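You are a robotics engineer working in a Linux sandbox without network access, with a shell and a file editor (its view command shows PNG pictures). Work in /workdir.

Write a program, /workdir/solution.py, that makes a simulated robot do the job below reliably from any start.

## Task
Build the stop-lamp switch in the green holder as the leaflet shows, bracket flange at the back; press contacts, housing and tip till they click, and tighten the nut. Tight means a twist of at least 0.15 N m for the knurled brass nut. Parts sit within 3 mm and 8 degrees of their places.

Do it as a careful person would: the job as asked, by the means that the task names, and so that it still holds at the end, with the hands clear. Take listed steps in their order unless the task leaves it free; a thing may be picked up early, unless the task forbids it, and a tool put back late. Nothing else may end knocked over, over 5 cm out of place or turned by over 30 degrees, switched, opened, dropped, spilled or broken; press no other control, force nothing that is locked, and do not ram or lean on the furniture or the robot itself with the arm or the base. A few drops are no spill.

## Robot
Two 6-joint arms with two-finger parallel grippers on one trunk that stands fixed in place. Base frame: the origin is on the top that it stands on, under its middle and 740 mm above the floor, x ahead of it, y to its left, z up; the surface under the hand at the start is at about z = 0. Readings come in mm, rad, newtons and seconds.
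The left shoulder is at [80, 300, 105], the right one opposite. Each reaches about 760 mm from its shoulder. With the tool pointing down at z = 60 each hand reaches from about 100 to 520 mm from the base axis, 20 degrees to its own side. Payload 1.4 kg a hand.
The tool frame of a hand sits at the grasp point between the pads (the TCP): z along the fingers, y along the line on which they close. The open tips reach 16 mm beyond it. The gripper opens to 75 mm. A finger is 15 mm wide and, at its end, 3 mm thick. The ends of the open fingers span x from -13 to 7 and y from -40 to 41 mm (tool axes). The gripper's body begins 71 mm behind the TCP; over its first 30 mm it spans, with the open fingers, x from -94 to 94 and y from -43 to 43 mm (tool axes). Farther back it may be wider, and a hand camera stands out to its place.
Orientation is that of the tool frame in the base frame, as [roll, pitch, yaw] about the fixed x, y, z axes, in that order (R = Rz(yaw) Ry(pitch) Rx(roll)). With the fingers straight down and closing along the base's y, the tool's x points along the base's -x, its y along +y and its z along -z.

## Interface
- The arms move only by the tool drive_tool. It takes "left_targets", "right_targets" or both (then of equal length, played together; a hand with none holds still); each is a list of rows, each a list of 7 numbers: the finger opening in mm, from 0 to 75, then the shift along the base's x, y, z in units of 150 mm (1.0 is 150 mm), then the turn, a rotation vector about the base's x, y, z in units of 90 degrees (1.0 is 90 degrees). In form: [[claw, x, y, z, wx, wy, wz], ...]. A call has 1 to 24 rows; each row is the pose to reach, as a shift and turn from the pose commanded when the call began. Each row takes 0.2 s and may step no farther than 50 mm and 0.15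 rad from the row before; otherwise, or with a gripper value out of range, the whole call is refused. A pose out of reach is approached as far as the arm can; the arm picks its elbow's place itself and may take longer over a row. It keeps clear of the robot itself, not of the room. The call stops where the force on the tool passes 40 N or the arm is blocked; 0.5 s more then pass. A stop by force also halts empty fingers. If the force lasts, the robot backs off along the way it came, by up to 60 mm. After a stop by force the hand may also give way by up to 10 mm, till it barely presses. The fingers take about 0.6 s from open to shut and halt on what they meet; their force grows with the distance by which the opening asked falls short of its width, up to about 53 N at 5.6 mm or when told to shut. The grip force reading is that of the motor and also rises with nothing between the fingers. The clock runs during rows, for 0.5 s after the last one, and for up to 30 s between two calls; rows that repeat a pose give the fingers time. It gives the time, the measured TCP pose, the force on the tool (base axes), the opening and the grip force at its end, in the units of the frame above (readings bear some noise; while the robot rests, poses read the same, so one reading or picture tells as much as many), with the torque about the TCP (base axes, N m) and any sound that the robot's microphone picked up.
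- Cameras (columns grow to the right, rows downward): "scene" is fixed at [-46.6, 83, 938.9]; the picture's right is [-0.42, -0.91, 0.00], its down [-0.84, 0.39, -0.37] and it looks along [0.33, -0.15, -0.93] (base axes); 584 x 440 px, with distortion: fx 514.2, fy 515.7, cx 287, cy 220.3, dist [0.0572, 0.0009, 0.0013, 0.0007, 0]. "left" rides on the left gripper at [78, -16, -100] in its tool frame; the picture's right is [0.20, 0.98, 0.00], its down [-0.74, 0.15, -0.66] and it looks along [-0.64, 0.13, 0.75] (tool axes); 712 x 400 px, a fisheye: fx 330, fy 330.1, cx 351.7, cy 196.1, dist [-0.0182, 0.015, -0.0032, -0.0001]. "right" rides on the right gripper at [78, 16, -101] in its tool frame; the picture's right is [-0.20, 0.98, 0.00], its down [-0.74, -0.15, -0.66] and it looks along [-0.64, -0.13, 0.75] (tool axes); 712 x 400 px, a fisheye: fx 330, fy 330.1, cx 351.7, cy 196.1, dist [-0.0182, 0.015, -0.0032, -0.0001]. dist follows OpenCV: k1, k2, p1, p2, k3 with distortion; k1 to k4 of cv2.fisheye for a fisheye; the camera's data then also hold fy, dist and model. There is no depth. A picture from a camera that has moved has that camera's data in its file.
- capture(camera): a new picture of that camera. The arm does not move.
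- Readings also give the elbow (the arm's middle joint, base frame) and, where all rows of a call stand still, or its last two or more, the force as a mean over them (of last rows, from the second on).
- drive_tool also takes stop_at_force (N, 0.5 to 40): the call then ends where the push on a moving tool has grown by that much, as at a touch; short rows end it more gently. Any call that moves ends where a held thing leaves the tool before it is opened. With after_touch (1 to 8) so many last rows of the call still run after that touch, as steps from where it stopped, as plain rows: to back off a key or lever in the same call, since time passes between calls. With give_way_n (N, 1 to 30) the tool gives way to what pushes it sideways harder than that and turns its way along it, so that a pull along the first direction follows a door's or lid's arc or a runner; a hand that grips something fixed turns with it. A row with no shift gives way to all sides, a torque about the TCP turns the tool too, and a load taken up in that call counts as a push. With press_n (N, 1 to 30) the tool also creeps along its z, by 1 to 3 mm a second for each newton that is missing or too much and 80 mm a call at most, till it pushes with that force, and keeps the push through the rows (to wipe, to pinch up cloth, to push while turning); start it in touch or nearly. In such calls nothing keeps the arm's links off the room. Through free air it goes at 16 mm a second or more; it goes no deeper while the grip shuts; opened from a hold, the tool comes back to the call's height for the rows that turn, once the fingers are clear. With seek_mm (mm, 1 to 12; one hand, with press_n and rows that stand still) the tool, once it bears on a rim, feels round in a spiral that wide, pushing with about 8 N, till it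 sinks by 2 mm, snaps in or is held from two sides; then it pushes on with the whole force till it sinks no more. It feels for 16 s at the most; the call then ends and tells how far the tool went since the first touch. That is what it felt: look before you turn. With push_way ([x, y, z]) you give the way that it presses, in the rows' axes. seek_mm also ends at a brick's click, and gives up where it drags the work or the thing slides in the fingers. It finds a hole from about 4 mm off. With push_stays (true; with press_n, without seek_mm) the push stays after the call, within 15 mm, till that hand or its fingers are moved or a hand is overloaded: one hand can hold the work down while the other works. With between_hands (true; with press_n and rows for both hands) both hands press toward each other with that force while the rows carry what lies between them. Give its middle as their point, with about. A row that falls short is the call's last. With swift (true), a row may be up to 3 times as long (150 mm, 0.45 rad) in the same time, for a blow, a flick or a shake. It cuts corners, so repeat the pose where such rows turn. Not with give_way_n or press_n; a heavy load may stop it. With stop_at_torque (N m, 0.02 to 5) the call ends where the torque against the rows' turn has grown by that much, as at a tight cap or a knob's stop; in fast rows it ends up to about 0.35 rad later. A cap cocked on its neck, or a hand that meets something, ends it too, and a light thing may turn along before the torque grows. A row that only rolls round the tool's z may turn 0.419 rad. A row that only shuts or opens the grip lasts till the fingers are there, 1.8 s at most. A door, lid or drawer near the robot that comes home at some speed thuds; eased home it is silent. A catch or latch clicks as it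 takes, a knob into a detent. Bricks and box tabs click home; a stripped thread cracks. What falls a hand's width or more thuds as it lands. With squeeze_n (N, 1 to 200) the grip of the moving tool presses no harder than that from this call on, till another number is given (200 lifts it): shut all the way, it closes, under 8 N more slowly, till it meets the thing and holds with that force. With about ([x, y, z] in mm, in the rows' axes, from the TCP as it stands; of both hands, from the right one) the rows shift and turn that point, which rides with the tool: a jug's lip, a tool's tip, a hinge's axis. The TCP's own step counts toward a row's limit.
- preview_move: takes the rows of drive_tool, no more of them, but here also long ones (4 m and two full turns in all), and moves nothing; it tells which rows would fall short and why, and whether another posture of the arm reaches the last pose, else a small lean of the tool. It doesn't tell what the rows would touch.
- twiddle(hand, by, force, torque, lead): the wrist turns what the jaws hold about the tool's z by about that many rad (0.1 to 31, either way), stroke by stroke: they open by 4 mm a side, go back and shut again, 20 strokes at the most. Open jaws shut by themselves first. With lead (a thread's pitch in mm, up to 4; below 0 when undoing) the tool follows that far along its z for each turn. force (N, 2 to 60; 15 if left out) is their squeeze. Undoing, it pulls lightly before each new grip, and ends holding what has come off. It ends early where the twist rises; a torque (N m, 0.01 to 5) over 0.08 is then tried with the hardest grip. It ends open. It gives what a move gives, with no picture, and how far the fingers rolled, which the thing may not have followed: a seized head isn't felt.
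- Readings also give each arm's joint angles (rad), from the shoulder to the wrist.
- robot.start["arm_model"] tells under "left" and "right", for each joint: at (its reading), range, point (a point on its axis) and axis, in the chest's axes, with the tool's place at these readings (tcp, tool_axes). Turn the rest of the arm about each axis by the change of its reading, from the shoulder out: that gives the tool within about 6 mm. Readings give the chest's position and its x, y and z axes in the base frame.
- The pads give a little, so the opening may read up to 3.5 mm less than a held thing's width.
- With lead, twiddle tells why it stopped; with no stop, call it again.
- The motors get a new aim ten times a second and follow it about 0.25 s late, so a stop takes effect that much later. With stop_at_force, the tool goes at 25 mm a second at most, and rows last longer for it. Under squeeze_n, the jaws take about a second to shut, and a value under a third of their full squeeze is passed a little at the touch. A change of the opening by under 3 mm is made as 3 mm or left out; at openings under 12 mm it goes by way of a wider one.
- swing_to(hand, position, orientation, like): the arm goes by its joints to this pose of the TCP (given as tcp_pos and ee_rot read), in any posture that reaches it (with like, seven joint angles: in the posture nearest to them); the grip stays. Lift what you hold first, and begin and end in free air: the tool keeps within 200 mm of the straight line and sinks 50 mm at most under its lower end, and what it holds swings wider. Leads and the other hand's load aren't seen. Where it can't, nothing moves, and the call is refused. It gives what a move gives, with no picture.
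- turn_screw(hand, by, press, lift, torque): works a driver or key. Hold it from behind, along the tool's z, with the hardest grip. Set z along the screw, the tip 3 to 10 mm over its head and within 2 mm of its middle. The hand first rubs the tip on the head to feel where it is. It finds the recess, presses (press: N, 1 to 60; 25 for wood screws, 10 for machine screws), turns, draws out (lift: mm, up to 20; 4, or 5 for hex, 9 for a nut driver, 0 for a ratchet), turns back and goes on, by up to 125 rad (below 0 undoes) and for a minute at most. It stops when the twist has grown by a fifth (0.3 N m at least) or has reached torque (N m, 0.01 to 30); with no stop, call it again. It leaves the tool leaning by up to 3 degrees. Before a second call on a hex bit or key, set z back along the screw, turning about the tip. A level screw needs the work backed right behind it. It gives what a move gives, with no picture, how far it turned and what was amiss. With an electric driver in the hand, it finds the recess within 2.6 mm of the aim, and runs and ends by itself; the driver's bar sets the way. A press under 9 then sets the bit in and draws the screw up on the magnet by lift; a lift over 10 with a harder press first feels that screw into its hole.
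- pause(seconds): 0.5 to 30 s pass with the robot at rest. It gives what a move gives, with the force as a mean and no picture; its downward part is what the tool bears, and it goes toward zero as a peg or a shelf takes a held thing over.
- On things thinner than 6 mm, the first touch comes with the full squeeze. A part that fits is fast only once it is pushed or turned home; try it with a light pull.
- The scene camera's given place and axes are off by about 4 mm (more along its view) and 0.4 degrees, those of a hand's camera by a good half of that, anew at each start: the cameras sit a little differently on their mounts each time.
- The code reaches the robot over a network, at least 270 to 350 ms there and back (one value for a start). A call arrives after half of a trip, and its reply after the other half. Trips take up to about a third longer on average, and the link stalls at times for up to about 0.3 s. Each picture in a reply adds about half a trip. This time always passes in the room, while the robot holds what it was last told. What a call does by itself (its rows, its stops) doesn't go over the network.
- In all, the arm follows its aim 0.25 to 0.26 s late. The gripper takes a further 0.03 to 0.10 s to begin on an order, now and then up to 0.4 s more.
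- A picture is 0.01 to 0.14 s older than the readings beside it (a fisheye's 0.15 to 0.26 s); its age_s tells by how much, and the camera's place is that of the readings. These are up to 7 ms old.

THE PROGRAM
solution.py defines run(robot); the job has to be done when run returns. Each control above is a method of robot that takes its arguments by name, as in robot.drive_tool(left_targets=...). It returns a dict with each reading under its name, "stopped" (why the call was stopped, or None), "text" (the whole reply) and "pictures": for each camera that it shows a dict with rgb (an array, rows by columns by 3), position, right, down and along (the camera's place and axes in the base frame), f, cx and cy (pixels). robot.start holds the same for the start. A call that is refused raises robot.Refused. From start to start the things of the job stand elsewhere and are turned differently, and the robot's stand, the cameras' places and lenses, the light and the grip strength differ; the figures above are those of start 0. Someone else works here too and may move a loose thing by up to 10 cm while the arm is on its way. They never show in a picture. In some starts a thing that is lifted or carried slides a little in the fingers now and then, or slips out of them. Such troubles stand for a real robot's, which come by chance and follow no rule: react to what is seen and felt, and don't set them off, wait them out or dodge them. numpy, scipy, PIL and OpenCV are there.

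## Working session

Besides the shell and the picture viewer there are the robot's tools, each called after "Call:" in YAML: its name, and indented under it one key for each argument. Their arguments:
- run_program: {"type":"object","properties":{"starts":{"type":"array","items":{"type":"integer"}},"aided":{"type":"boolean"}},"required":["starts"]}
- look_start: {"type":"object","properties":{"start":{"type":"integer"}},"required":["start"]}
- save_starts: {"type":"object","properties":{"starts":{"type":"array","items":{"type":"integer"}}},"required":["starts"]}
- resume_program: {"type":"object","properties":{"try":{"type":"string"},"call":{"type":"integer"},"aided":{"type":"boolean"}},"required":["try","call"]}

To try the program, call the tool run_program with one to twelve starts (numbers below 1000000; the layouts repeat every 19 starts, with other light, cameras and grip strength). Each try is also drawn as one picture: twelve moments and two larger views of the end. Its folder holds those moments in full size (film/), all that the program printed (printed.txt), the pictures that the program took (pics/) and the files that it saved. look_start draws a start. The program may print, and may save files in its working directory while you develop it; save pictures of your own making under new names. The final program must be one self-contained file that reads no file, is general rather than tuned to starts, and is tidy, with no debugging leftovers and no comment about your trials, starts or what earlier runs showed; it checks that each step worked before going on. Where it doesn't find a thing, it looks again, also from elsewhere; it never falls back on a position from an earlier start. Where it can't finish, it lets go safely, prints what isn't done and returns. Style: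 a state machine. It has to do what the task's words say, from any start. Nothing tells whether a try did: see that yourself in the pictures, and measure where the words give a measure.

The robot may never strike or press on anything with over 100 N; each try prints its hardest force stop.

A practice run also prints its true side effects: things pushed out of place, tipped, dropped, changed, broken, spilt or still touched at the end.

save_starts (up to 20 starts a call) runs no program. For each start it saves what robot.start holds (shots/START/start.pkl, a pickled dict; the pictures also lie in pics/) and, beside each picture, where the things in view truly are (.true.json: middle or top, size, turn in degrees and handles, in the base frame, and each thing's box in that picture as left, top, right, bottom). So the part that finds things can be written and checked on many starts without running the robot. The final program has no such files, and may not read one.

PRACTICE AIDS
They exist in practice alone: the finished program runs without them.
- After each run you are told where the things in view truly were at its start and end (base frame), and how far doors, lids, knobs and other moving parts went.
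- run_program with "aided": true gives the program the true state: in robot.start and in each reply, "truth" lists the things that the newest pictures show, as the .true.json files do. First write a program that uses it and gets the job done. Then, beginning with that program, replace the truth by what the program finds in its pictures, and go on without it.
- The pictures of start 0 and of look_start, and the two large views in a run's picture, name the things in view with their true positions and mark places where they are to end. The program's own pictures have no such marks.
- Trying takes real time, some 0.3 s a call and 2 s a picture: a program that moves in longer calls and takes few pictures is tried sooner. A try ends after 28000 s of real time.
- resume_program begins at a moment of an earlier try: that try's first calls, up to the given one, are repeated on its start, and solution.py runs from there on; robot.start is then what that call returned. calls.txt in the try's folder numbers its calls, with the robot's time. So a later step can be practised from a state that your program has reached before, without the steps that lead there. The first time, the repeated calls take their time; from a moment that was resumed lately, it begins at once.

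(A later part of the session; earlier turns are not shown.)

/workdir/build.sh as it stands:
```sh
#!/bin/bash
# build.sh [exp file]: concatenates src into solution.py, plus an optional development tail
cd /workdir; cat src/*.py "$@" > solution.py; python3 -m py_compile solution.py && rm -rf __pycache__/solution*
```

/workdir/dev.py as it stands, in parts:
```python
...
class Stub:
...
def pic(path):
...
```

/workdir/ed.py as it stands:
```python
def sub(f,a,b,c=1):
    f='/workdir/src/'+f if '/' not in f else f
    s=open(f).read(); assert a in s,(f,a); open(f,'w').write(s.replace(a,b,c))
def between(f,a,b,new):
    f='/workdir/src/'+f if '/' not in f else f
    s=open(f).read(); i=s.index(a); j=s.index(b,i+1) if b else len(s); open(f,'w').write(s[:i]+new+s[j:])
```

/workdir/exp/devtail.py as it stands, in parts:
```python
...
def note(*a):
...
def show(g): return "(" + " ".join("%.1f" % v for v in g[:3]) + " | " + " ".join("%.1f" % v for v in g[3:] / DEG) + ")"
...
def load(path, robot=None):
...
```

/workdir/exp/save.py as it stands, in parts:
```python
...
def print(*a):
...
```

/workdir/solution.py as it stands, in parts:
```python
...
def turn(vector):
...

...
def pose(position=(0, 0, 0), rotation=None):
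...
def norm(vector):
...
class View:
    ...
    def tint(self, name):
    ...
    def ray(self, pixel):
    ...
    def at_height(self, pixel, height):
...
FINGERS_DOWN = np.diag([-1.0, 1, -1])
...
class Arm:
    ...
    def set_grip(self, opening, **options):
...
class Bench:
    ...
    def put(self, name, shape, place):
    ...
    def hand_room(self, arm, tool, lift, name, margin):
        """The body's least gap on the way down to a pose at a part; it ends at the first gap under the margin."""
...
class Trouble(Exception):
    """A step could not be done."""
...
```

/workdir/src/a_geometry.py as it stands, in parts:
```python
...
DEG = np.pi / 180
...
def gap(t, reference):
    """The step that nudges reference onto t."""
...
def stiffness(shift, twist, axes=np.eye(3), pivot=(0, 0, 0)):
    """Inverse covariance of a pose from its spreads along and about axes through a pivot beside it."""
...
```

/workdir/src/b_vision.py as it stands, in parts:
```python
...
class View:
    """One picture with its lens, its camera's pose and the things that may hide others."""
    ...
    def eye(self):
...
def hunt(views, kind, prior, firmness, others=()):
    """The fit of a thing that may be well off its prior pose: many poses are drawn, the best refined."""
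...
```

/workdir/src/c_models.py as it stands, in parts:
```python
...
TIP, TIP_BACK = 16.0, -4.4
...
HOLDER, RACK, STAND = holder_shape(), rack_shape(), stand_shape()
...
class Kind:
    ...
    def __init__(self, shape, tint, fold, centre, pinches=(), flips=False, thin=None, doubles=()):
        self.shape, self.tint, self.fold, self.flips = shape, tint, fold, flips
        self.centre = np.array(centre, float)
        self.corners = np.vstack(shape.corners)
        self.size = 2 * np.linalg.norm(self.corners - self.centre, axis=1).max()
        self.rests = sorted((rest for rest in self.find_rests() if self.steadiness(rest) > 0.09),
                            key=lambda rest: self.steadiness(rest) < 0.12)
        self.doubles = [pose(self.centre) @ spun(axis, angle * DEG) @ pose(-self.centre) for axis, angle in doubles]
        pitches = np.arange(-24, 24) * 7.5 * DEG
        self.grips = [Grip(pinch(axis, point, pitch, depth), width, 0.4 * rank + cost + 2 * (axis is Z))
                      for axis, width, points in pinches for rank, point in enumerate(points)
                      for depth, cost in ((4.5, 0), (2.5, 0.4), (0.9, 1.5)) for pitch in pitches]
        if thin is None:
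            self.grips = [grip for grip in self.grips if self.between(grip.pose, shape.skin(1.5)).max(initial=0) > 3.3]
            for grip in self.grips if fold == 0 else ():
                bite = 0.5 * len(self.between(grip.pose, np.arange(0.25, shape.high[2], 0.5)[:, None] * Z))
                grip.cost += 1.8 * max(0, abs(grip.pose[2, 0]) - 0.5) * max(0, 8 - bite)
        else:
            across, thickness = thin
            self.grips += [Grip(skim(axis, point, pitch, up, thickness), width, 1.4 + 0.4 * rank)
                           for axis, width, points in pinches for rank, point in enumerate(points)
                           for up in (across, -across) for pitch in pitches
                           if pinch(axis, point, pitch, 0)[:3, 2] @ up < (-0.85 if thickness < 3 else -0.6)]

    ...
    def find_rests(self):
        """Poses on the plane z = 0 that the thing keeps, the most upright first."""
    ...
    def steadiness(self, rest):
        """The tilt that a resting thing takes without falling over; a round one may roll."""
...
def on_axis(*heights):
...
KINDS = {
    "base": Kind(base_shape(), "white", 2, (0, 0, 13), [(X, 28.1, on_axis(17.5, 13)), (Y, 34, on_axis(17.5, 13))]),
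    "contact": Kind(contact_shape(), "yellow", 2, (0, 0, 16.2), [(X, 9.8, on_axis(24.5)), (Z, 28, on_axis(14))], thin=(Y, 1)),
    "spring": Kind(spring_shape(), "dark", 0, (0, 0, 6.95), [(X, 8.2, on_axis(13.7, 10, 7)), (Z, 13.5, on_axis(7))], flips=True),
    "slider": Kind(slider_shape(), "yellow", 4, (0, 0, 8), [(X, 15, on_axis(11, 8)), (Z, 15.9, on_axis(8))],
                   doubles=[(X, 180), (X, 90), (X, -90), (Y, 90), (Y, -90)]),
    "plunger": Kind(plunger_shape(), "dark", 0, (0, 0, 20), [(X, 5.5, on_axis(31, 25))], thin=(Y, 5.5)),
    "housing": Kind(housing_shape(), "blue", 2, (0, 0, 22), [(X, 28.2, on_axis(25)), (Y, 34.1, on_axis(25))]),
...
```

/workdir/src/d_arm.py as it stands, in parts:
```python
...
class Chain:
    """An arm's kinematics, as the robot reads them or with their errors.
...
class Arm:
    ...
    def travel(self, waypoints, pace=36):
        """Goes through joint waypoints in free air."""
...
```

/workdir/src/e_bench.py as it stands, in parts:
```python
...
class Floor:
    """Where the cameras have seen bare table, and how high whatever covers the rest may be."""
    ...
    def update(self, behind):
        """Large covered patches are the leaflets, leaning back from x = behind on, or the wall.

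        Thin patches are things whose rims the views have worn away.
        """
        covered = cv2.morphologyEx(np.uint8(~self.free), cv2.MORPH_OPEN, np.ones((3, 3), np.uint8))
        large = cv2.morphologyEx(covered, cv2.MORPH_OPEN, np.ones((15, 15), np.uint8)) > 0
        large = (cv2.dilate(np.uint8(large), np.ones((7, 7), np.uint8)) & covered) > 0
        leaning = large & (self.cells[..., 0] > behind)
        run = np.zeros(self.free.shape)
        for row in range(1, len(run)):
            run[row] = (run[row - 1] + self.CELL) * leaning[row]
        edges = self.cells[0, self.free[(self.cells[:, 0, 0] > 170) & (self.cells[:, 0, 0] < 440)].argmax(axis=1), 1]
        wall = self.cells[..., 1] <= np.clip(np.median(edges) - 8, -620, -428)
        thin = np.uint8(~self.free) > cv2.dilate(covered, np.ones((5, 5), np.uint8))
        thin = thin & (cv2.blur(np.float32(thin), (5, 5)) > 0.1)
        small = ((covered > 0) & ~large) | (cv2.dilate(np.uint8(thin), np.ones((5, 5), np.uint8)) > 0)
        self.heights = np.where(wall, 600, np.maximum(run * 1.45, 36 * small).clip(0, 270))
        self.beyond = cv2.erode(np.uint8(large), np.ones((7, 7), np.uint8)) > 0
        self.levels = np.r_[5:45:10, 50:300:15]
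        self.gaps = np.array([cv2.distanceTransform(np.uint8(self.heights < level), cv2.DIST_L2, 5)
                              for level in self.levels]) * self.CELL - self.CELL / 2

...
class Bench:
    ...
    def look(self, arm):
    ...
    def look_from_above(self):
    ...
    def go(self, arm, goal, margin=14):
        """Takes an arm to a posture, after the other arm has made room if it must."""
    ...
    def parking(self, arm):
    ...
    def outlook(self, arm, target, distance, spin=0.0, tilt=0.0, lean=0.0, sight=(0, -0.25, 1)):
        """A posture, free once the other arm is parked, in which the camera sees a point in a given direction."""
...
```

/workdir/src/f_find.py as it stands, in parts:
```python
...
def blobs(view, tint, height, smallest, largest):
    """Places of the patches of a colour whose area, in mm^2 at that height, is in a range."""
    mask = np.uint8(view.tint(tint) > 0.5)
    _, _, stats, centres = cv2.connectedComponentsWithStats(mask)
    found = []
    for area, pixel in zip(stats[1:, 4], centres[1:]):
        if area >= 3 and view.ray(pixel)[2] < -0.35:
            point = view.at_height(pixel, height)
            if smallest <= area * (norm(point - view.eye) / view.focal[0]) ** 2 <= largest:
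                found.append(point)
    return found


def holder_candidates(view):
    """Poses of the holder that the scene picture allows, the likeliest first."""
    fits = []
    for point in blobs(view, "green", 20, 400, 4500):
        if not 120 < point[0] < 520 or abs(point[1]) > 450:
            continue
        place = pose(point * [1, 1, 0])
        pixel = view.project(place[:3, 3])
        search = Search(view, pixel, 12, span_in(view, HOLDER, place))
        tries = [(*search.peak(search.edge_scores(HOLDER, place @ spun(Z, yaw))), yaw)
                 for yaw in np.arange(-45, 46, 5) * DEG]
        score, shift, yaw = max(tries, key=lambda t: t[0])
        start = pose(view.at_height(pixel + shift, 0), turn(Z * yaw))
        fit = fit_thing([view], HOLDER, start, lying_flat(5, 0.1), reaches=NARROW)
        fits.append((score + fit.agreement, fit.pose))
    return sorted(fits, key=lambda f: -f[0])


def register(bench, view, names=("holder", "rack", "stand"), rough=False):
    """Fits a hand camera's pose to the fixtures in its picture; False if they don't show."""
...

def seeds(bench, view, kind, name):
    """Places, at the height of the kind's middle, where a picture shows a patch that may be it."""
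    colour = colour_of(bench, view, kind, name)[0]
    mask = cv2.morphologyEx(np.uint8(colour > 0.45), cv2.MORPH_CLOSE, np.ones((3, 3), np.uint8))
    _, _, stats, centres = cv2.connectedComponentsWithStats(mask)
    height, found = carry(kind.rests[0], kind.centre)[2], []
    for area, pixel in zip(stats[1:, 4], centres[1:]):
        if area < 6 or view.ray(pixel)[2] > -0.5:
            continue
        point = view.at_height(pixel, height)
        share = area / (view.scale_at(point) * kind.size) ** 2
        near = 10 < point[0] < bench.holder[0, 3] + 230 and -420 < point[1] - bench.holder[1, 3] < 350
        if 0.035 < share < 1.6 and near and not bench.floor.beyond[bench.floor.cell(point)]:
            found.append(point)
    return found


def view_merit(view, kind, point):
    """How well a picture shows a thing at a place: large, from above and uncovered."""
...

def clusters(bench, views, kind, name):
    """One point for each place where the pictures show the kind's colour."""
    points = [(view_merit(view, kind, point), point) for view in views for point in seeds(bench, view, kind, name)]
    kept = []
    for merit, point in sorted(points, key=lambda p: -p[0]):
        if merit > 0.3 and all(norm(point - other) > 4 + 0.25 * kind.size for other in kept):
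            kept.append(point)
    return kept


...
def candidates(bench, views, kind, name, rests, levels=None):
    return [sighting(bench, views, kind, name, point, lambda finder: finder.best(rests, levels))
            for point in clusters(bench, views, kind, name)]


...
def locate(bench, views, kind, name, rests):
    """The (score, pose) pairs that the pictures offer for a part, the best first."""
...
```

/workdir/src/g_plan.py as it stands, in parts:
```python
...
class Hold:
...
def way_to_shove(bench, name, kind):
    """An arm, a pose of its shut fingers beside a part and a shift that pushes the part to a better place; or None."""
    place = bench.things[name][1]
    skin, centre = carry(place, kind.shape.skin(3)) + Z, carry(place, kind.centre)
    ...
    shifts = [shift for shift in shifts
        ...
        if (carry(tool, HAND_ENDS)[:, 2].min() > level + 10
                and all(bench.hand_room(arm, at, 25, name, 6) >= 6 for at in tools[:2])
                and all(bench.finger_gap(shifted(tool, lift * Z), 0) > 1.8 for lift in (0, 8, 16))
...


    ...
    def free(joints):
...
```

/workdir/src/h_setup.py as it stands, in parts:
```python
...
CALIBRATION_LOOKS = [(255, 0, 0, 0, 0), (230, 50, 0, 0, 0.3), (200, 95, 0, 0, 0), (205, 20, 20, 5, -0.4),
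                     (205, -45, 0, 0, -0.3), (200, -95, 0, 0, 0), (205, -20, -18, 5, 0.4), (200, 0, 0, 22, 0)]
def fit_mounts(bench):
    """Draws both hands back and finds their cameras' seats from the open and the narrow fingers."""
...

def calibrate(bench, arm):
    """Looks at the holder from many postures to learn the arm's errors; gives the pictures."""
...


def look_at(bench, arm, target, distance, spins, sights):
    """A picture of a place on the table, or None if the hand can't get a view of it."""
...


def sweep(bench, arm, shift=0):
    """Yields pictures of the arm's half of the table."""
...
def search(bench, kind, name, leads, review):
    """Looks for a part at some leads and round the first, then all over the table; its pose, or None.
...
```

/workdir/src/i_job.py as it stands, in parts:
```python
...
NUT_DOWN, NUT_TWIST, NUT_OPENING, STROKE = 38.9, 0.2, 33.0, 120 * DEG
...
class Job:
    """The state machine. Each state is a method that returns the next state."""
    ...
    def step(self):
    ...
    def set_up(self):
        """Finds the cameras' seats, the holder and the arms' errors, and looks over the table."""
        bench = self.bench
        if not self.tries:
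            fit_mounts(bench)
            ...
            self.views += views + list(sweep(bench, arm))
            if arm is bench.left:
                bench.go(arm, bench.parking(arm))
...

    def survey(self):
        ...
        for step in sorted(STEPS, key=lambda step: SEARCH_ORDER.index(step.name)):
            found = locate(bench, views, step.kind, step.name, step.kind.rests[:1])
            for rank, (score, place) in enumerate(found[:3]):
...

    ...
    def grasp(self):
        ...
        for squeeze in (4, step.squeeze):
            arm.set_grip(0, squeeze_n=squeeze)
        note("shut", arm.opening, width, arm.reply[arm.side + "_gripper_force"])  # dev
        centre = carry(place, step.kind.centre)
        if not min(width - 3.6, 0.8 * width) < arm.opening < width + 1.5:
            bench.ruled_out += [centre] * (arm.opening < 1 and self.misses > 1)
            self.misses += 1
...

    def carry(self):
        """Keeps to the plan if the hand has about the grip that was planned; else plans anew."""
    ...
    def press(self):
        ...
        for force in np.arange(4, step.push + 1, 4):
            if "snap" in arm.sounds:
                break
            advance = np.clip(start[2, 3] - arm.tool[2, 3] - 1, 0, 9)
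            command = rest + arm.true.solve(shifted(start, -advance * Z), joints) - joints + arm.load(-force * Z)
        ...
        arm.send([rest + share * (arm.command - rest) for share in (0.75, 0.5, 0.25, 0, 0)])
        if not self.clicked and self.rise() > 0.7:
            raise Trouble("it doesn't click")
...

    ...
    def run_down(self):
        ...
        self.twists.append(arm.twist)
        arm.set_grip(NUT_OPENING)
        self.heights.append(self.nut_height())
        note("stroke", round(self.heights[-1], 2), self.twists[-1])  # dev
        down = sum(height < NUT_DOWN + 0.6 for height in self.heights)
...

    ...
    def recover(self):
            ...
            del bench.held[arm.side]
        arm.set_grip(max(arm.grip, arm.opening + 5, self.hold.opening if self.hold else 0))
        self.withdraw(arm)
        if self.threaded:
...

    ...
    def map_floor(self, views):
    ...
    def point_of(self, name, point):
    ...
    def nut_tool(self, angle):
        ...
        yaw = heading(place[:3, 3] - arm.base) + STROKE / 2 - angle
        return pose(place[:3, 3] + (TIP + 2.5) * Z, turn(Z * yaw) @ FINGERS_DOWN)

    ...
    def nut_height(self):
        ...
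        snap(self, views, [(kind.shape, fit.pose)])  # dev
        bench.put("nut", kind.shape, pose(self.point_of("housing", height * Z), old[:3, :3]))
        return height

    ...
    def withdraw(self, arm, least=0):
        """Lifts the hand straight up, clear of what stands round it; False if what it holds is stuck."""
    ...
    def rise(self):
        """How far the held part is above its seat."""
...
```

```bash
cd /workdir && cat > t4.py <<'E'
from dev import *
import glob
res=[]
for f in sorted(glob.glob('runs/034_start*/snap/*_nut_run_down.pkl')+glob.glob('runs/034_start*/snap/*_nut_tighten.pkl')+glob.glob('runs/034_start*/snap/*_nut_reach_nut.pkl')):
    d=load(f,Stub()); th=d['things']; kind=KINDS['nut']; old=th['nut'][1]
    others=[t for k,t in th.items() if k!='nut']
    fit=hunt(d['views'],kind,old,stiffness([0.3,0.3,1.2],[0.02,0.02,0.002]),others)
    res.append((round(fit.agreement,2),round(fit.colour,2),fit.count,f[9:]))
for r in sorted(res)[:6]: print(r)
for r in sorted(res,key=lambda r:r[1])[:4]: print(r)
print(len(res))
v=View(load('runs/034_start70/ck/'+sorted(__import__('os').listdir('runs/034_start70/ck'))[0],Stub())['job'].bench.robot.start['pictures']['scene']) if 0 else None
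E
python3 t4.py; ls runs/034_start70 runs/034_start70/pics | head -30; grep -n "def pic" -A10 dev.py; grep -n "def overlay" -A8 dev.py
```

```text
(0.37, 0.09, 79, 'start80/snap/1134_nut_tighten.pkl')
(0.44, 1.0, 66, 'start85/snap/0922_nut_tighten.pkl')
(0.46, 0.92, 130, 'start74/snap/0638_nut_run_down.pkl')
(0.49, 0.96, 100, 'start74/snap/0682_nut_run_down.pkl')
(0.53, 0.96, 127, 'start74/snap/0652_nut_run_down.pkl')
(0.54, 1.0, 118, 'start80/snap/0919_nut_reach_nut.pkl')
(0.37, 0.09, 79, 'start80/snap/1134_nut_tighten.pkl')
(0.65, 0.81, 129, 'start74/snap/0623_nut_run_down.pkl')
(0.68, 0.92, 128, 'start74/snap/0630_nut_run_down.pkl')
(0.46, 0.92, 130, 'start74/snap/0638_nut_run_down.pkl')
101
runs/034_start70:
calls.txt
ck
film
film.png
log.txt
pics
printed.txt
solution.py
trace.pkl

runs/034_start70/pics:
000_left.json
000_left.png
000_right.json
000_right.png
000_scene.json
000_scene.png
002_right.json
002_right.png
005_left.json
005_left.png
006_scene.json
006_scene.png
009_scene.json
009_scene.png
012_scene.json
012_scene.png
015_scene.json
015_scene.png
66:def pic(path):
67-    d=json.load(open(path.replace('.png','.json'))); d['rgb']=np.array(Image.open(path).convert('RGB')); return View(d)
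68-def assembled(job,name):
69-    """marks all steps before name as done"""
70-    while job.step.name!=name:
71-        job.bench.put(job.step.name,job.step.kind.shape,job.seat()); job.done.append(job.todo.pop(0).name)
72-    job.bench.shunned=[];job.bench.ruled_out=[]
73-    return job
```

View /workdir/runs/034_start70/pics/000_scene.png

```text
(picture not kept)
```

```bash
cd /workdir && cp -r src bak/src_11 && cat > p.py <<'E'
from ed import *
# upright poses in the survey
sub('f_find.py','''def seeds(bench, view, kind, name):
    """Places, at the height of the kind's middle, where a picture shows a patch that may be it."""''','''def seeds(bench, view, kind, name, rest):
    """Places, at the height of a resting thing's middle, where a picture shows a patch that may be it."""''')
sub('f_find.py','carry(kind.rests[0], kind.centre)[2], []','carry(rest, kind.centre)[2], []')
sub('f_find.py','''def clusters(bench, views, kind, name):
    """One point for each place where the pictures show the kind's colour."""
    points = [(view_merit(view, kind, point), point) for view in views for point in seeds(bench, view, kind, name)]''','''def clusters(bench, views, kind, name, rest):
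    """One point for each place where the pictures show the kind's colour."""
    points = [(view_merit(view, kind, point), point) for view in views for point in seeds(bench, view, kind, name, rest)]''')
sub('f_find.py','for point in clusters(bench, views, kind, name)]','for point in clusters(bench, views, kind, name, rests[0])]')
sub('i_job.py','locate(bench, views, step.kind, step.name, step.kind.rests[:1])','locate(bench, views, step.kind, step.name, [step.kind.upright])')
sub('c_models.py','''        self.rests = sorted((rest for rest in self.find_rests() if self.steadiness(rest) > 0.09),
                            key=lambda rest: self.steadiness(rest) < 0.12)
''','''        rests = [rest for rest in self.find_rests() if self.steadiness(rest) > 0.09]
        self.upright, self.rests = rests[0], sorted(rests, key=lambda rest: self.steadiness(rest) < 0.12)
''')
sub('c_models.py','on_axis(31, 25))], thin=(Y, 5.5))','on_axis(31, 25, 17))], thin=(Y, 5.5))')
sub('g_plan.py','bench.hand_room(arm, at, 25, name, 6) >= 6','bench.hand_room(arm, at, 25, name, 12) >= 12')
# the nut
sub('i_job.py','(TIP + 2.5) * Z, turn(Z * yaw) @ FINGERS_DOWN)','(TIP + 3) * Z, turn(Z * yaw) @ FINGERS_DOWN)')
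sub('i_job.py','''        arm.set_grip(0, squeeze_n=squeeze)

    def nut_height''','''        arm.set_grip(0, squeeze_n=squeeze)
        if not 19 < arm.opening < 25:
            raise Trouble("the fingers didn't close on it as planned")

    def nut_height''')
sub('i_job.py','''        bench.put("nut", kind.shape, pose(self.point_of("housing", height * Z), old[:3, :3]))
''','''        if fit.colour < 0.4:
            raise Trouble("it doesn't show on the housing")
        bench.put("nut", kind.shape, pose(self.point_of("housing", max(height, NUT_DOWN) * Z), old[:3, :3]))
''')
sub('i_job.py','''                arm.set_grip(NUT_OPENING)
                self.withdraw(arm, 15)
''','''                arm.set_grip(NUT_OPENING + 12)
                self.withdraw(arm, 15)
''')
sub('i_job.py','''        arm.set_grip(max(arm.grip, arm.opening + 5, self.hold.opening if self.hold else 0))
''','''        arm.set_grip(max(arm.grip, arm.opening + 5, self.hold.opening if self.hold else 0, 50 * self.threaded))
''')
sub('i_job.py','''            if "snap" in arm.sounds:
                break
            advance''','''            if "snap" in arm.sounds or self.rise() < -11:
                break
            advance''')
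sub('i_job.py','if not self.clicked and self.rise() > 0.7:','if not self.clicked and not -5 < self.rise() < 0.7:')
E
python3 p.py && ./build.sh exp/devtail.py && cat > t4.py <<'E'
from dev import *
import glob,json
for k,v in KINDS.items(): print(k,np.round(v.upright[2,2],2),[np.round(r[2,2],2) for r in v.rests])
import solution as S
src=open('solution.py').read()
for n,run in ((70,'034'),(72,'034'),(26,'*')):
    for f in sorted(glob.glob(f'runs/{run}_start{n}/pics/*_scene.png'))[:2]:
        v=pic(f)
        mask = np.uint8(v.tint('green') > 0.5)
        _, _, stats, centres = cv2.connectedComponentsWithStats(mask)
        print(f,[(a,np.round(v.at_height(p,20)),round(v.ray(p)[2],2),round(a*(norm(v.at_height(p,20)-v.eye)/v.focal[0])**2)) for a,p in zip(stats[1:,4],centres[1:]) if a>20])
E
python3 t4.py
```

```text
base 1.0 [np.float64(1.0), np.float64(0.51), np.float64(0.32), np.float64(-0.73), np.float64(-0.81), np.float64(-1.0)]
contact 0.11 [np.float64(0.0), np.float64(0.11)]
spring 1.0 [np.float64(1.0), np.float64(0.0)]
slider 1.0 [np.float64(1.0), np.float64(0.0), np.float64(-1.0)]
plunger 1.0 [np.float64(-0.08), np.float64(1.0)]
housing 1.0 [np.float64(1.0), np.float64(0.0), np.float64(0.0), np.float64(-1.0)]
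bracket 0.83 [np.float64(0.83), np.float64(0.0), np.float64(0.0), np.float64(0.0), np.float64(-1.0)]
washer 1.0 [np.float64(1.0), np.float64(0.0)]
nut 1.0 [np.float64(1.0), np.float64(0.0)]
tip 1.0 [np.float64(1.0), np.float64(0.0), np.float64(-1.0)]
rack 1.0 [np.float64(1.0), np.float64(-0.43), np.float64(-1.0)]
stand 1.0 [np.float64(1.0), np.float64(-0.39), np.float64(-0.46), np.float64(-0.82)]
runs/034_start70/pics/000_scene.png [(np.int32(52), array([ 1382., -1357.,    20.]), np.float64(-0.12), 922), (np.int32(37), array([ 474., -342.,   20.]), np.float64(-0.25), 154), (np.int32(83), array([ 511., -196.,   20.]), np.float64(-0.27), 279), (np.int32(372), array([325., -84.,  20.]), np.float64(-0.32), 918), (np.int32(46), array([ 307., -112.,   20.]), np.float64(-0.31), 119), (np.int32(32), array([153., -67.,  20.]), np.float64(-0.33), 73)]
runs/034_start70/pics/006_scene.png [(np.int32(367), array([325., -84.,  20.]), np.float64(-0.32), 906), (np.int32(44), array([ 307., -113.,   20.]), np.float64(-0.31), 114), (np.int32(22), array([148., -68.,  20.]), np.float64(-0.33), 50)]
runs/034_start72/pics/000_scene.png [(np.int32(51), array([ 826., -302.,   20.]), np.float64(-0.44), 312), (np.int32(219), array([ 866., -210.,   20.]), np.float64(-0.44), 1302), (np.int32(157), array([ 497., -318.,   20.]), np.float64(-0.5), 714), (np.int32(21), array([ 322., -369.,   20.]), np.float64(-0.53), 88), (np.int32(101), array([ 477., -144.,   20.]), np.float64(-0.56), 377), (np.int32(636), array([328., -84.,  20.]), np.float64(-0.62), 1905), (np.int32(747), array([367., 371.,  20.]), np.float64(-0.73), 1613), (np.int32(176), array([-56., -23.,  20.]), np.float64(-0.75), 359)]
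runs/034_start72/pics/006_scene.png [(np.int32(29), array([ 825., -312.,   20.]), np.float64(-0.43), 178), (np.int32(137), array([ 876., -214.,   20.]), np.float64(-0.44), 825), (np.int32(153), array([ 496., -316.,   20.]), np.float64(-0.5), 694), (np.int32(98), array([ 477., -144.,   20.]), np.float64(-0.56), 366), (np.int32(639), array([328., -83.,  20.]), np.float64(-0.62), 1913), (np.int32(735), array([367., 371.,  20.]), np.float64(-0.73), 1588), (np.int32(177), array([-56., -23.,  20.]), np.float64(-0.75), 361)]
runs/024_start26/pics/000_scene.png [(np.int32(144), array([1158., -321.,   20.]), np.float64(-0.25), 1470), (np.int32(132), array([ 486., -300.,   20.]), np.float64(-0.35), 684), (np.int32(84), array([ 467., -130.,   20.]), np.float64(-0.38), 366), (np.int32(22), array([ 281., -235.,   20.]), np.float64(-0.4), 86), (np.int32(457), array([292., -63.,  20.]), np.float64(-0.44), 1495), (np.int32(21), array([588., 390.,  20.]), np.float64(-0.4), 80), (np.int32(417), array([340., 378.,  20.]), np.float64(-0.5), 1051), (np.int32(438), array([340., 430.,  20.]), np.float64(-0.5), 1087), (np.int32(563), array([266., 378.,  20.]), np.float64(-0.53), 1238), (np.int32(625), array([-135.,  -74.,   20.]), np.float64(-0.56), 1249), (np.int32(617), array([266., 430.,  20.]), np.float64(-0.54), 1332), (np.int32(1639), array([-116.,  -28.,   20.]), np.float64(-0.58), 3079)]
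runs/024_start26/pics/006_scene.png [(np.int32(126), array([ 486., -301.,   20.]), np.float64(-0.35), 654), (np.int32(83), array([ 467., -129.,   20.]), np.float64(-0.38), 361), (np.int32(23), array([ 281., -235.,   20.]), np.float64(-0.4), 90), (np.int32(458), array([292., -63.,  20.]), np.float64(-0.44), 1499), (np.int32(21), array([588., 390.,  20.]), np.float64(-0.4), 80), (np.int32(421), array([340., 378.,  20.]), np.float64(-0.5), 1062), (np.int32(441), array([341., 430.,  20.]), np.float64(-0.5), 1095), (np.int32(554), array([266., 378.,  20.]), np.float64(-0.53), 1218), (np.int32(623), array([-135.,  -74.,   20.]), np.float64(-0.56), 1245), (np.int32(615), array([266., 430.,  20.]), np.float64(-0.54), 1327), (np.int32(1640), array([-116.,  -28.,   20.]), np.float64(-0.58), 3081)]
```

```bash
cd /workdir && cat > p.py <<'E'
from ed import *
sub('f_find.py','view.ray(pixel)[2] < -0.35:','view.ray(pixel)[2] < -0.15:')
sub('f_find.py','Poses of the holder that the scene picture allows, the likeliest first.','Poses of the holder that a picture allows, the likeliest first.')
sub('f_find.py','''    return sorted(fits, key=lambda f: -f[0])


def register''','''    return [place for _, place in sorted(fits, key=lambda f: -f[0])]


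def register''')
between('h_setup.py','def calibrate(bench, arm):','def look_at(','''def spot_holder(bench, attempt):
    """Poses of the holder that the picture of a hand, raised beside the table's middle, allows."""
    arm = (bench.right, bench.left)[attempt // 2 % 2]
    raised = bench.raised(arm, bench.parking(arm), 90 + 20 * (attempt % 3))
    arm.travel([raised, raised + np.eye(6)[0] * 0.6 * arm.sign])
    view = bench.look(arm)
    arm.travel([raised, bench.parking(arm)])
    return holder_candidates(view)


def calibrate(bench, arm):
    """Looks at the holder from many postures to learn the arm's errors; yields the pictures."""
    for distance, spin, tilt, lean, aside in CALIBRATION_LOOKS:
        goal = bench.outlook(arm, carry(bench.holder, 15 * Z), distance, spin * DEG * arm.sign,
                             tilt * DEG, lean * DEG, (aside, -0.22, 1))
        if goal is not None and bench.go(arm, goal):
            view = bench.look(arm)
            if (len(arm.sightings) > 3 and register(bench, view)) or register(bench, view, rough=True):
                yield view


''')
between('i_job.py','        bench = self.bench\n        if not self.tries:','            if arm is bench.left:','''        bench, attempt = self.bench, int(self.tries)
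        if not attempt:
            fit_mounts(bench)
        bench.floor, self.views = Floor(), []
        for arm in (bench.left, bench.right):
            arm.sightings, arm.true.errors = [], np.zeros(len(Chain.SPREAD))
        above = bench.look_from_above()
        places = [] if attempt % 2 else holder_candidates(above)
        places = places[attempt // 2:] or spot_holder(bench, attempt)
        if not places:
            raise Trouble("the holder doesn't show")
        note("holder", show(gap(places[0], pose())), len(places))  # dev
        bench.put("holder", HOLDER, places[0])
        self.map_floor([above, View(bench.robot.start["pictures"]["scene"])])
        for arm in (bench.left, bench.right):
            for view in calibrate(bench, arm):
                self.map_floor([view])
                self.views.append(view)
            if len(arm.sightings) < 4:
                raise Trouble("the hand cameras don't find the holder")
            note("errors", arm.side, len(arm.sightings), (arm.true.errors / Chain.SPREAD).round(1))  # dev
            self.views += sweep(bench, arm)
''')
sub('e_bench.py','''        edges = self.cells[0, self.free[(self.cells[:, 0, 0] > 170) & (self.cells[:, 0, 0] < 440)].argmax(axis=1), 1]
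''','''        rows = self.free[(self.cells[:, 0, 0] > 170) & (self.cells[:, 0, 0] < 440)]
        edges = np.where(rows, self.cells[0, :, 1], 0).min(axis=1)
''')
E
python3 p.py && grep -n "def between" -A8 ed.py && sed -n '/def set_up/,/def survey/p' src/i_job.py; cat exp/devtail.py | sed -n 1,200p
```

```text
4:def between(f,a,b,new):
5-    f='/workdir/src/'+f if '/' not in f else f
6-    s=open(f).read(); i=s.index(a); j=s.index(b,i+1) if b else len(s); open(f,'w').write(s[:i]+new+s[j:])
    def set_up(self):
        """Finds the cameras' seats, the holder and the arms' errors, and looks over the table."""
        bench, attempt = self.bench, int(self.tries)
        if not attempt:
            fit_mounts(bench)
        bench.floor, self.views = Floor(), []
        for arm in (bench.left, bench.right):
            arm.sightings, arm.true.errors = [], np.zeros(len(Chain.SPREAD))
        above = bench.look_from_above()
        places = [] if attempt % 2 else holder_candidates(above)
        places = places[attempt // 2:] or spot_holder(bench, attempt)
        if not places:
            raise Trouble("the holder doesn't show")
        note("holder", show(gap(places[0], pose())), len(places))  # dev
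        bench.put("holder", HOLDER, places[0])
        self.map_floor([above, View(bench.robot.start["pictures"]["scene"])])
        for arm in (bench.left, bench.right):
            for view in calibrate(bench, arm):
                self.map_floor([view])
                self.views.append(view)
            if len(arm.sightings) < 4:
                raise Trouble("the hand cameras don't find the holder")
            note("errors", arm.side, len(arm.sightings), (arm.true.errors / Chain.SPREAD).round(1))  # dev
            self.views += sweep(bench, arm)
            if arm is bench.left:
                bench.go(arm, bench.parking(arm))
        return self.survey

    def survey(self):


# ---- development tail (not part of the final program)
import pickle, os, sys, time, io, traceback
np.set_printoptions(precision=2, suppress=True, linewidth=200)
_log = None
class Dev: moves = []; calls = 0; n = 0; state = ""; job = None; stop = None; ck = 0; snaps = True; truth = None
def note(*a):
    global _log
    if _log is None: _log = open(Dev.logname if hasattr(Dev, "logname") else "log.txt", "a")
    if Dev.moves: m, Dev.moves = Dev.moves, []; note("moves", " ".join(m))
    _log.write(f"[{Dev.calls}] " + " ".join(str(x) for x in a) + "\n"); _log.flush()
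def moved(place, part, force):
    Dev.moves.append("%.0f:%.1f,%.1f,%.1f" % (place[2, 3], *(part[:3, 3] - place[:3, 3])) + ("(%.0fN)" % force[2] if abs(force[2]) > 3 else ""))
def show(g): return "(" + " ".join("%.1f" % v for v in g[:3]) + " | " + " ".join("%.1f" % v for v in g[3:] / DEG) + ")"
def show_pose(bench, p):
    q = inverse(bench.holder) @ p
    return "<%.1f %.1f %.1f t%.0f y%.0f>" % (*q[:3, 3], np.arccos(np.clip(q[2, 2], -1, 1)) / DEG, heading(q[:3, 0]) / DEG)
def show_hold(bench, h):
    t = h.tool
    return "{%s %s c%.1f lean%.0f cl%.0f w%.0f o%.0f d%.1f tip%s}" % (h.arm.side, show_pose(bench, h.place), h.cost, np.arccos(min(1, -t[2, 2])) / DEG, heading(t[:3, 1]) / DEG, h.grip.width, h.opening, h.drop, carry(h.grip.pose, TIP * Z).round(1))
def overlay(view, things, centre, half, size=300, others=()):
    sc = size / (2 * half); c = view.project(centre); x0, y0 = c - half
    M = np.array([[sc, 0, -x0 * sc], [0, sc, -y0 * sc]])
    o = cv2.warpAffine(view.rgb[..., ::-1], M, (size, size), flags=cv2.INTER_CUBIC); raw = o.copy()
    for s, t in things:
        p, _ = view.seen_edges(s, t, others)
        for u in view.project(carry(t, p)) @ M[:, :2].T + M[:, 2]: cv2.circle(o, (int(u[0] * 8), int(u[1] * 8)), 7, (0, 0, 255), -1, cv2.LINE_AA, 3)
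    return np.vstack([raw, o])
def view_data(v):
    return dict(rgb=v.rgb, f=v.focal[0], fy=v.focal[1], cx=v.middle[0], cy=v.middle[1], dist=v.dist, model="fisheye" if v.fisheye else "x",
                position=v.pose[:3, 3], right=v.pose[:3, 0], down=v.pose[:3, 1], along=v.pose[:3, 2])
def snap(job, views, things):
    if not Dev.snaps: return
    os.makedirs("snap", exist_ok=True); shape, place = things[0]
    c = carry(place, np.vstack(shape.corners)); mid = (c.min(0) + c.max(0)) / 2; r = max(14, 0.75 * norm(np.ptp(c, axis=0)))
    others = [t for t in job.bench.near(mid, 90) if t[0] is not shape or norm(t[1][:3, 3] - place[:3, 3]) > 8]
    name = "snap/%04d_%s_%s" % (Dev.calls, job.step.name.replace(" ", ""), Dev.state)
    cv2.imwrite(name + ".jpg", np.hstack([overlay(v, things, mid, r * v.scale_at(mid), others=others) for v in views]), [1, 90])
    dump(dict(views=views, things=dict(job.bench.things), part=things[0], held=dict(job.bench.held)), name + ".pkl")
def _registry():
    g = globals(); reg = {}
    for k, v in list(g.items()):
        if isinstance(v, Shape) or (isinstance(v, type) and v.__module__ == Shape.__module__): reg[k] = v
    for k, K in KINDS.items():
        reg["kind " + k] = K; reg.setdefault("shape " + k, K.shape)
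    for s in STEPS: reg["step " + s.name] = s
    return reg
class _P(pickle.Pickler):
    def __init__(s, f, arms=True): super().__init__(f); s.ids = {id(v): k for k, v in reversed(_registry().items())}; s.arms = arms
    def persistent_id(s, o):
        if isinstance(o, Proxy): return "robot"
        if isinstance(o, Arm) and not s.arms: return "none"
        if isinstance(o, View): return ("view", view_data(o), {k: v for k, v in o.__dict__.items() if k not in ("tints", "rgb", "blind")})
        return s.ids.get(id(o))
class _U(pickle.Unpickler):
    def persistent_load(s, k):
        if k == "robot": return s.robot
        if k == "none": return None
        if isinstance(k, tuple):
            v = View(k[1]); v.__dict__.update(k[2]); return v
        return s.reg[k]
def dump(o, path, arms=False):
    with open(path, "wb") as f: _P(f, arms).dump(o)
def load(path, robot=None):
    u = _U(open(path, "rb")); u.robot = robot; u.reg = _registry(); return u.load()
def trace(arm, batch):
    with open("trace.pkl", "ab") as f: pickle.dump(dict(call=Dev.calls, side=arm.side, state=Dev.state, before=arm.command, batch=np.array(batch), read=arm.read, way=arm.way, reply={k: v for k, v in arm.reply.items() if k != "pictures"}), f)
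def _setstate(s, d):
    for k, v in (d[1] if isinstance(d, tuple) else d).items(): setattr(s, k, v)
Hold.__setstate__ = _setstate; Site.tips_to = None
class Done(BaseException): pass
def checkpoint(job, state):
    Dev.state = state.__name__; Dev.job = job
    name = job.todo[0].name.replace(" ", "") if job.todo else "end"
    if Dev.state in ("find", "insert", "recover", "give_up", "park", "survey", "put_down", "tighten", "audit", "let_fall"): note("==", Dev.state, name, "t=%.0f cpu=%.0f mem=%.0f" % (job.bench.right.reply["t"], time.process_time(), __import__("resource").getrusage(0).ru_maxrss / 1024))
    if Dev.snaps and Dev.state not in ("run_down", "tick_off", "next_part", "release"):
        os.makedirs("ck", exist_ok=True)
        dump(dict(job=job, state=Dev.state, calls=Dev.calls), "ck/%04d_%s_%s.pkl" % (Dev.calls, name, Dev.state), True)
    if Dev.stop and Dev.stop(name, Dev.state): raise Done()
class Proxy:
    def __init__(s, robot): s.r, s.start, s.Refused = robot, robot.start, robot.Refused
    def __getattr__(s, k):
        f = getattr(s.r, k)
        def call(**kw):
            Dev.calls += 1
            r = f(**kw)
            if r.get("truth"): Dev.truth = r["truth"]
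            if r.get("stopped"): note("STOPPED", k, r["stopped"])
            extra = {a: b for a, b in r.items() if not a.startswith(("left_", "right_", "chest", "right joints", "left joints")) and a not in ("t", "text", "pictures", "stopped", "truth", "taken", "stops so far", "head pan, tilt")}
            if extra: note("EXTRA", k, extra)
            return r
        return call
def run(robot):
    cfg = {}; os.makedirs("ck", exist_ok=True)
    exec(open("/workdir/exp/cfg.py").read(), globals(), cfg)
    Dev.stop = cfg.get("stop"); p = Proxy(robot)
    try:
        if "arm_model" not in robot.start or robot.start["t"] > 0:
            d = load(cfg["resume"], p); job = d["job"]; Dev.calls = d["calls"]
            if "hook" in cfg: cfg["hook"](job)
            for a in (job.bench.right, job.bench.left): a.__dict__.setdefault("sounds", "")
            job.run(getattr(job, cfg.get("state") or d["state"]))
        else:
            job = Job(p)
            if "patch" in cfg: cfg["patch"](job)
            job.run()
    except Done: pass
    except Exception:
        note(traceback.format_exc()); print(traceback.format_exc()[-900:])
```

```bash
cd /workdir && cat > exp/cfg.py <<'E'
def stop(name, state): return state == "find"
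def patch(job):
    import os, re
    n = int(re.search(r"start(\d+)", os.getcwd()).group(1)) if "start" in os.getcwd() else -1
    note("cwd", os.getcwd())
    g = Job.set_up.__globals__
    old = g["holder_candidates"]
    eye = job.bench.robot.start["pictures"]["scene"]["position"]
    if eye[2] > 400:
        g["holder_candidates"] = lambda view: old(view) if view.fisheye else []
E
./build.sh exp/devtail.py && echo ok
```

```text
ok
```

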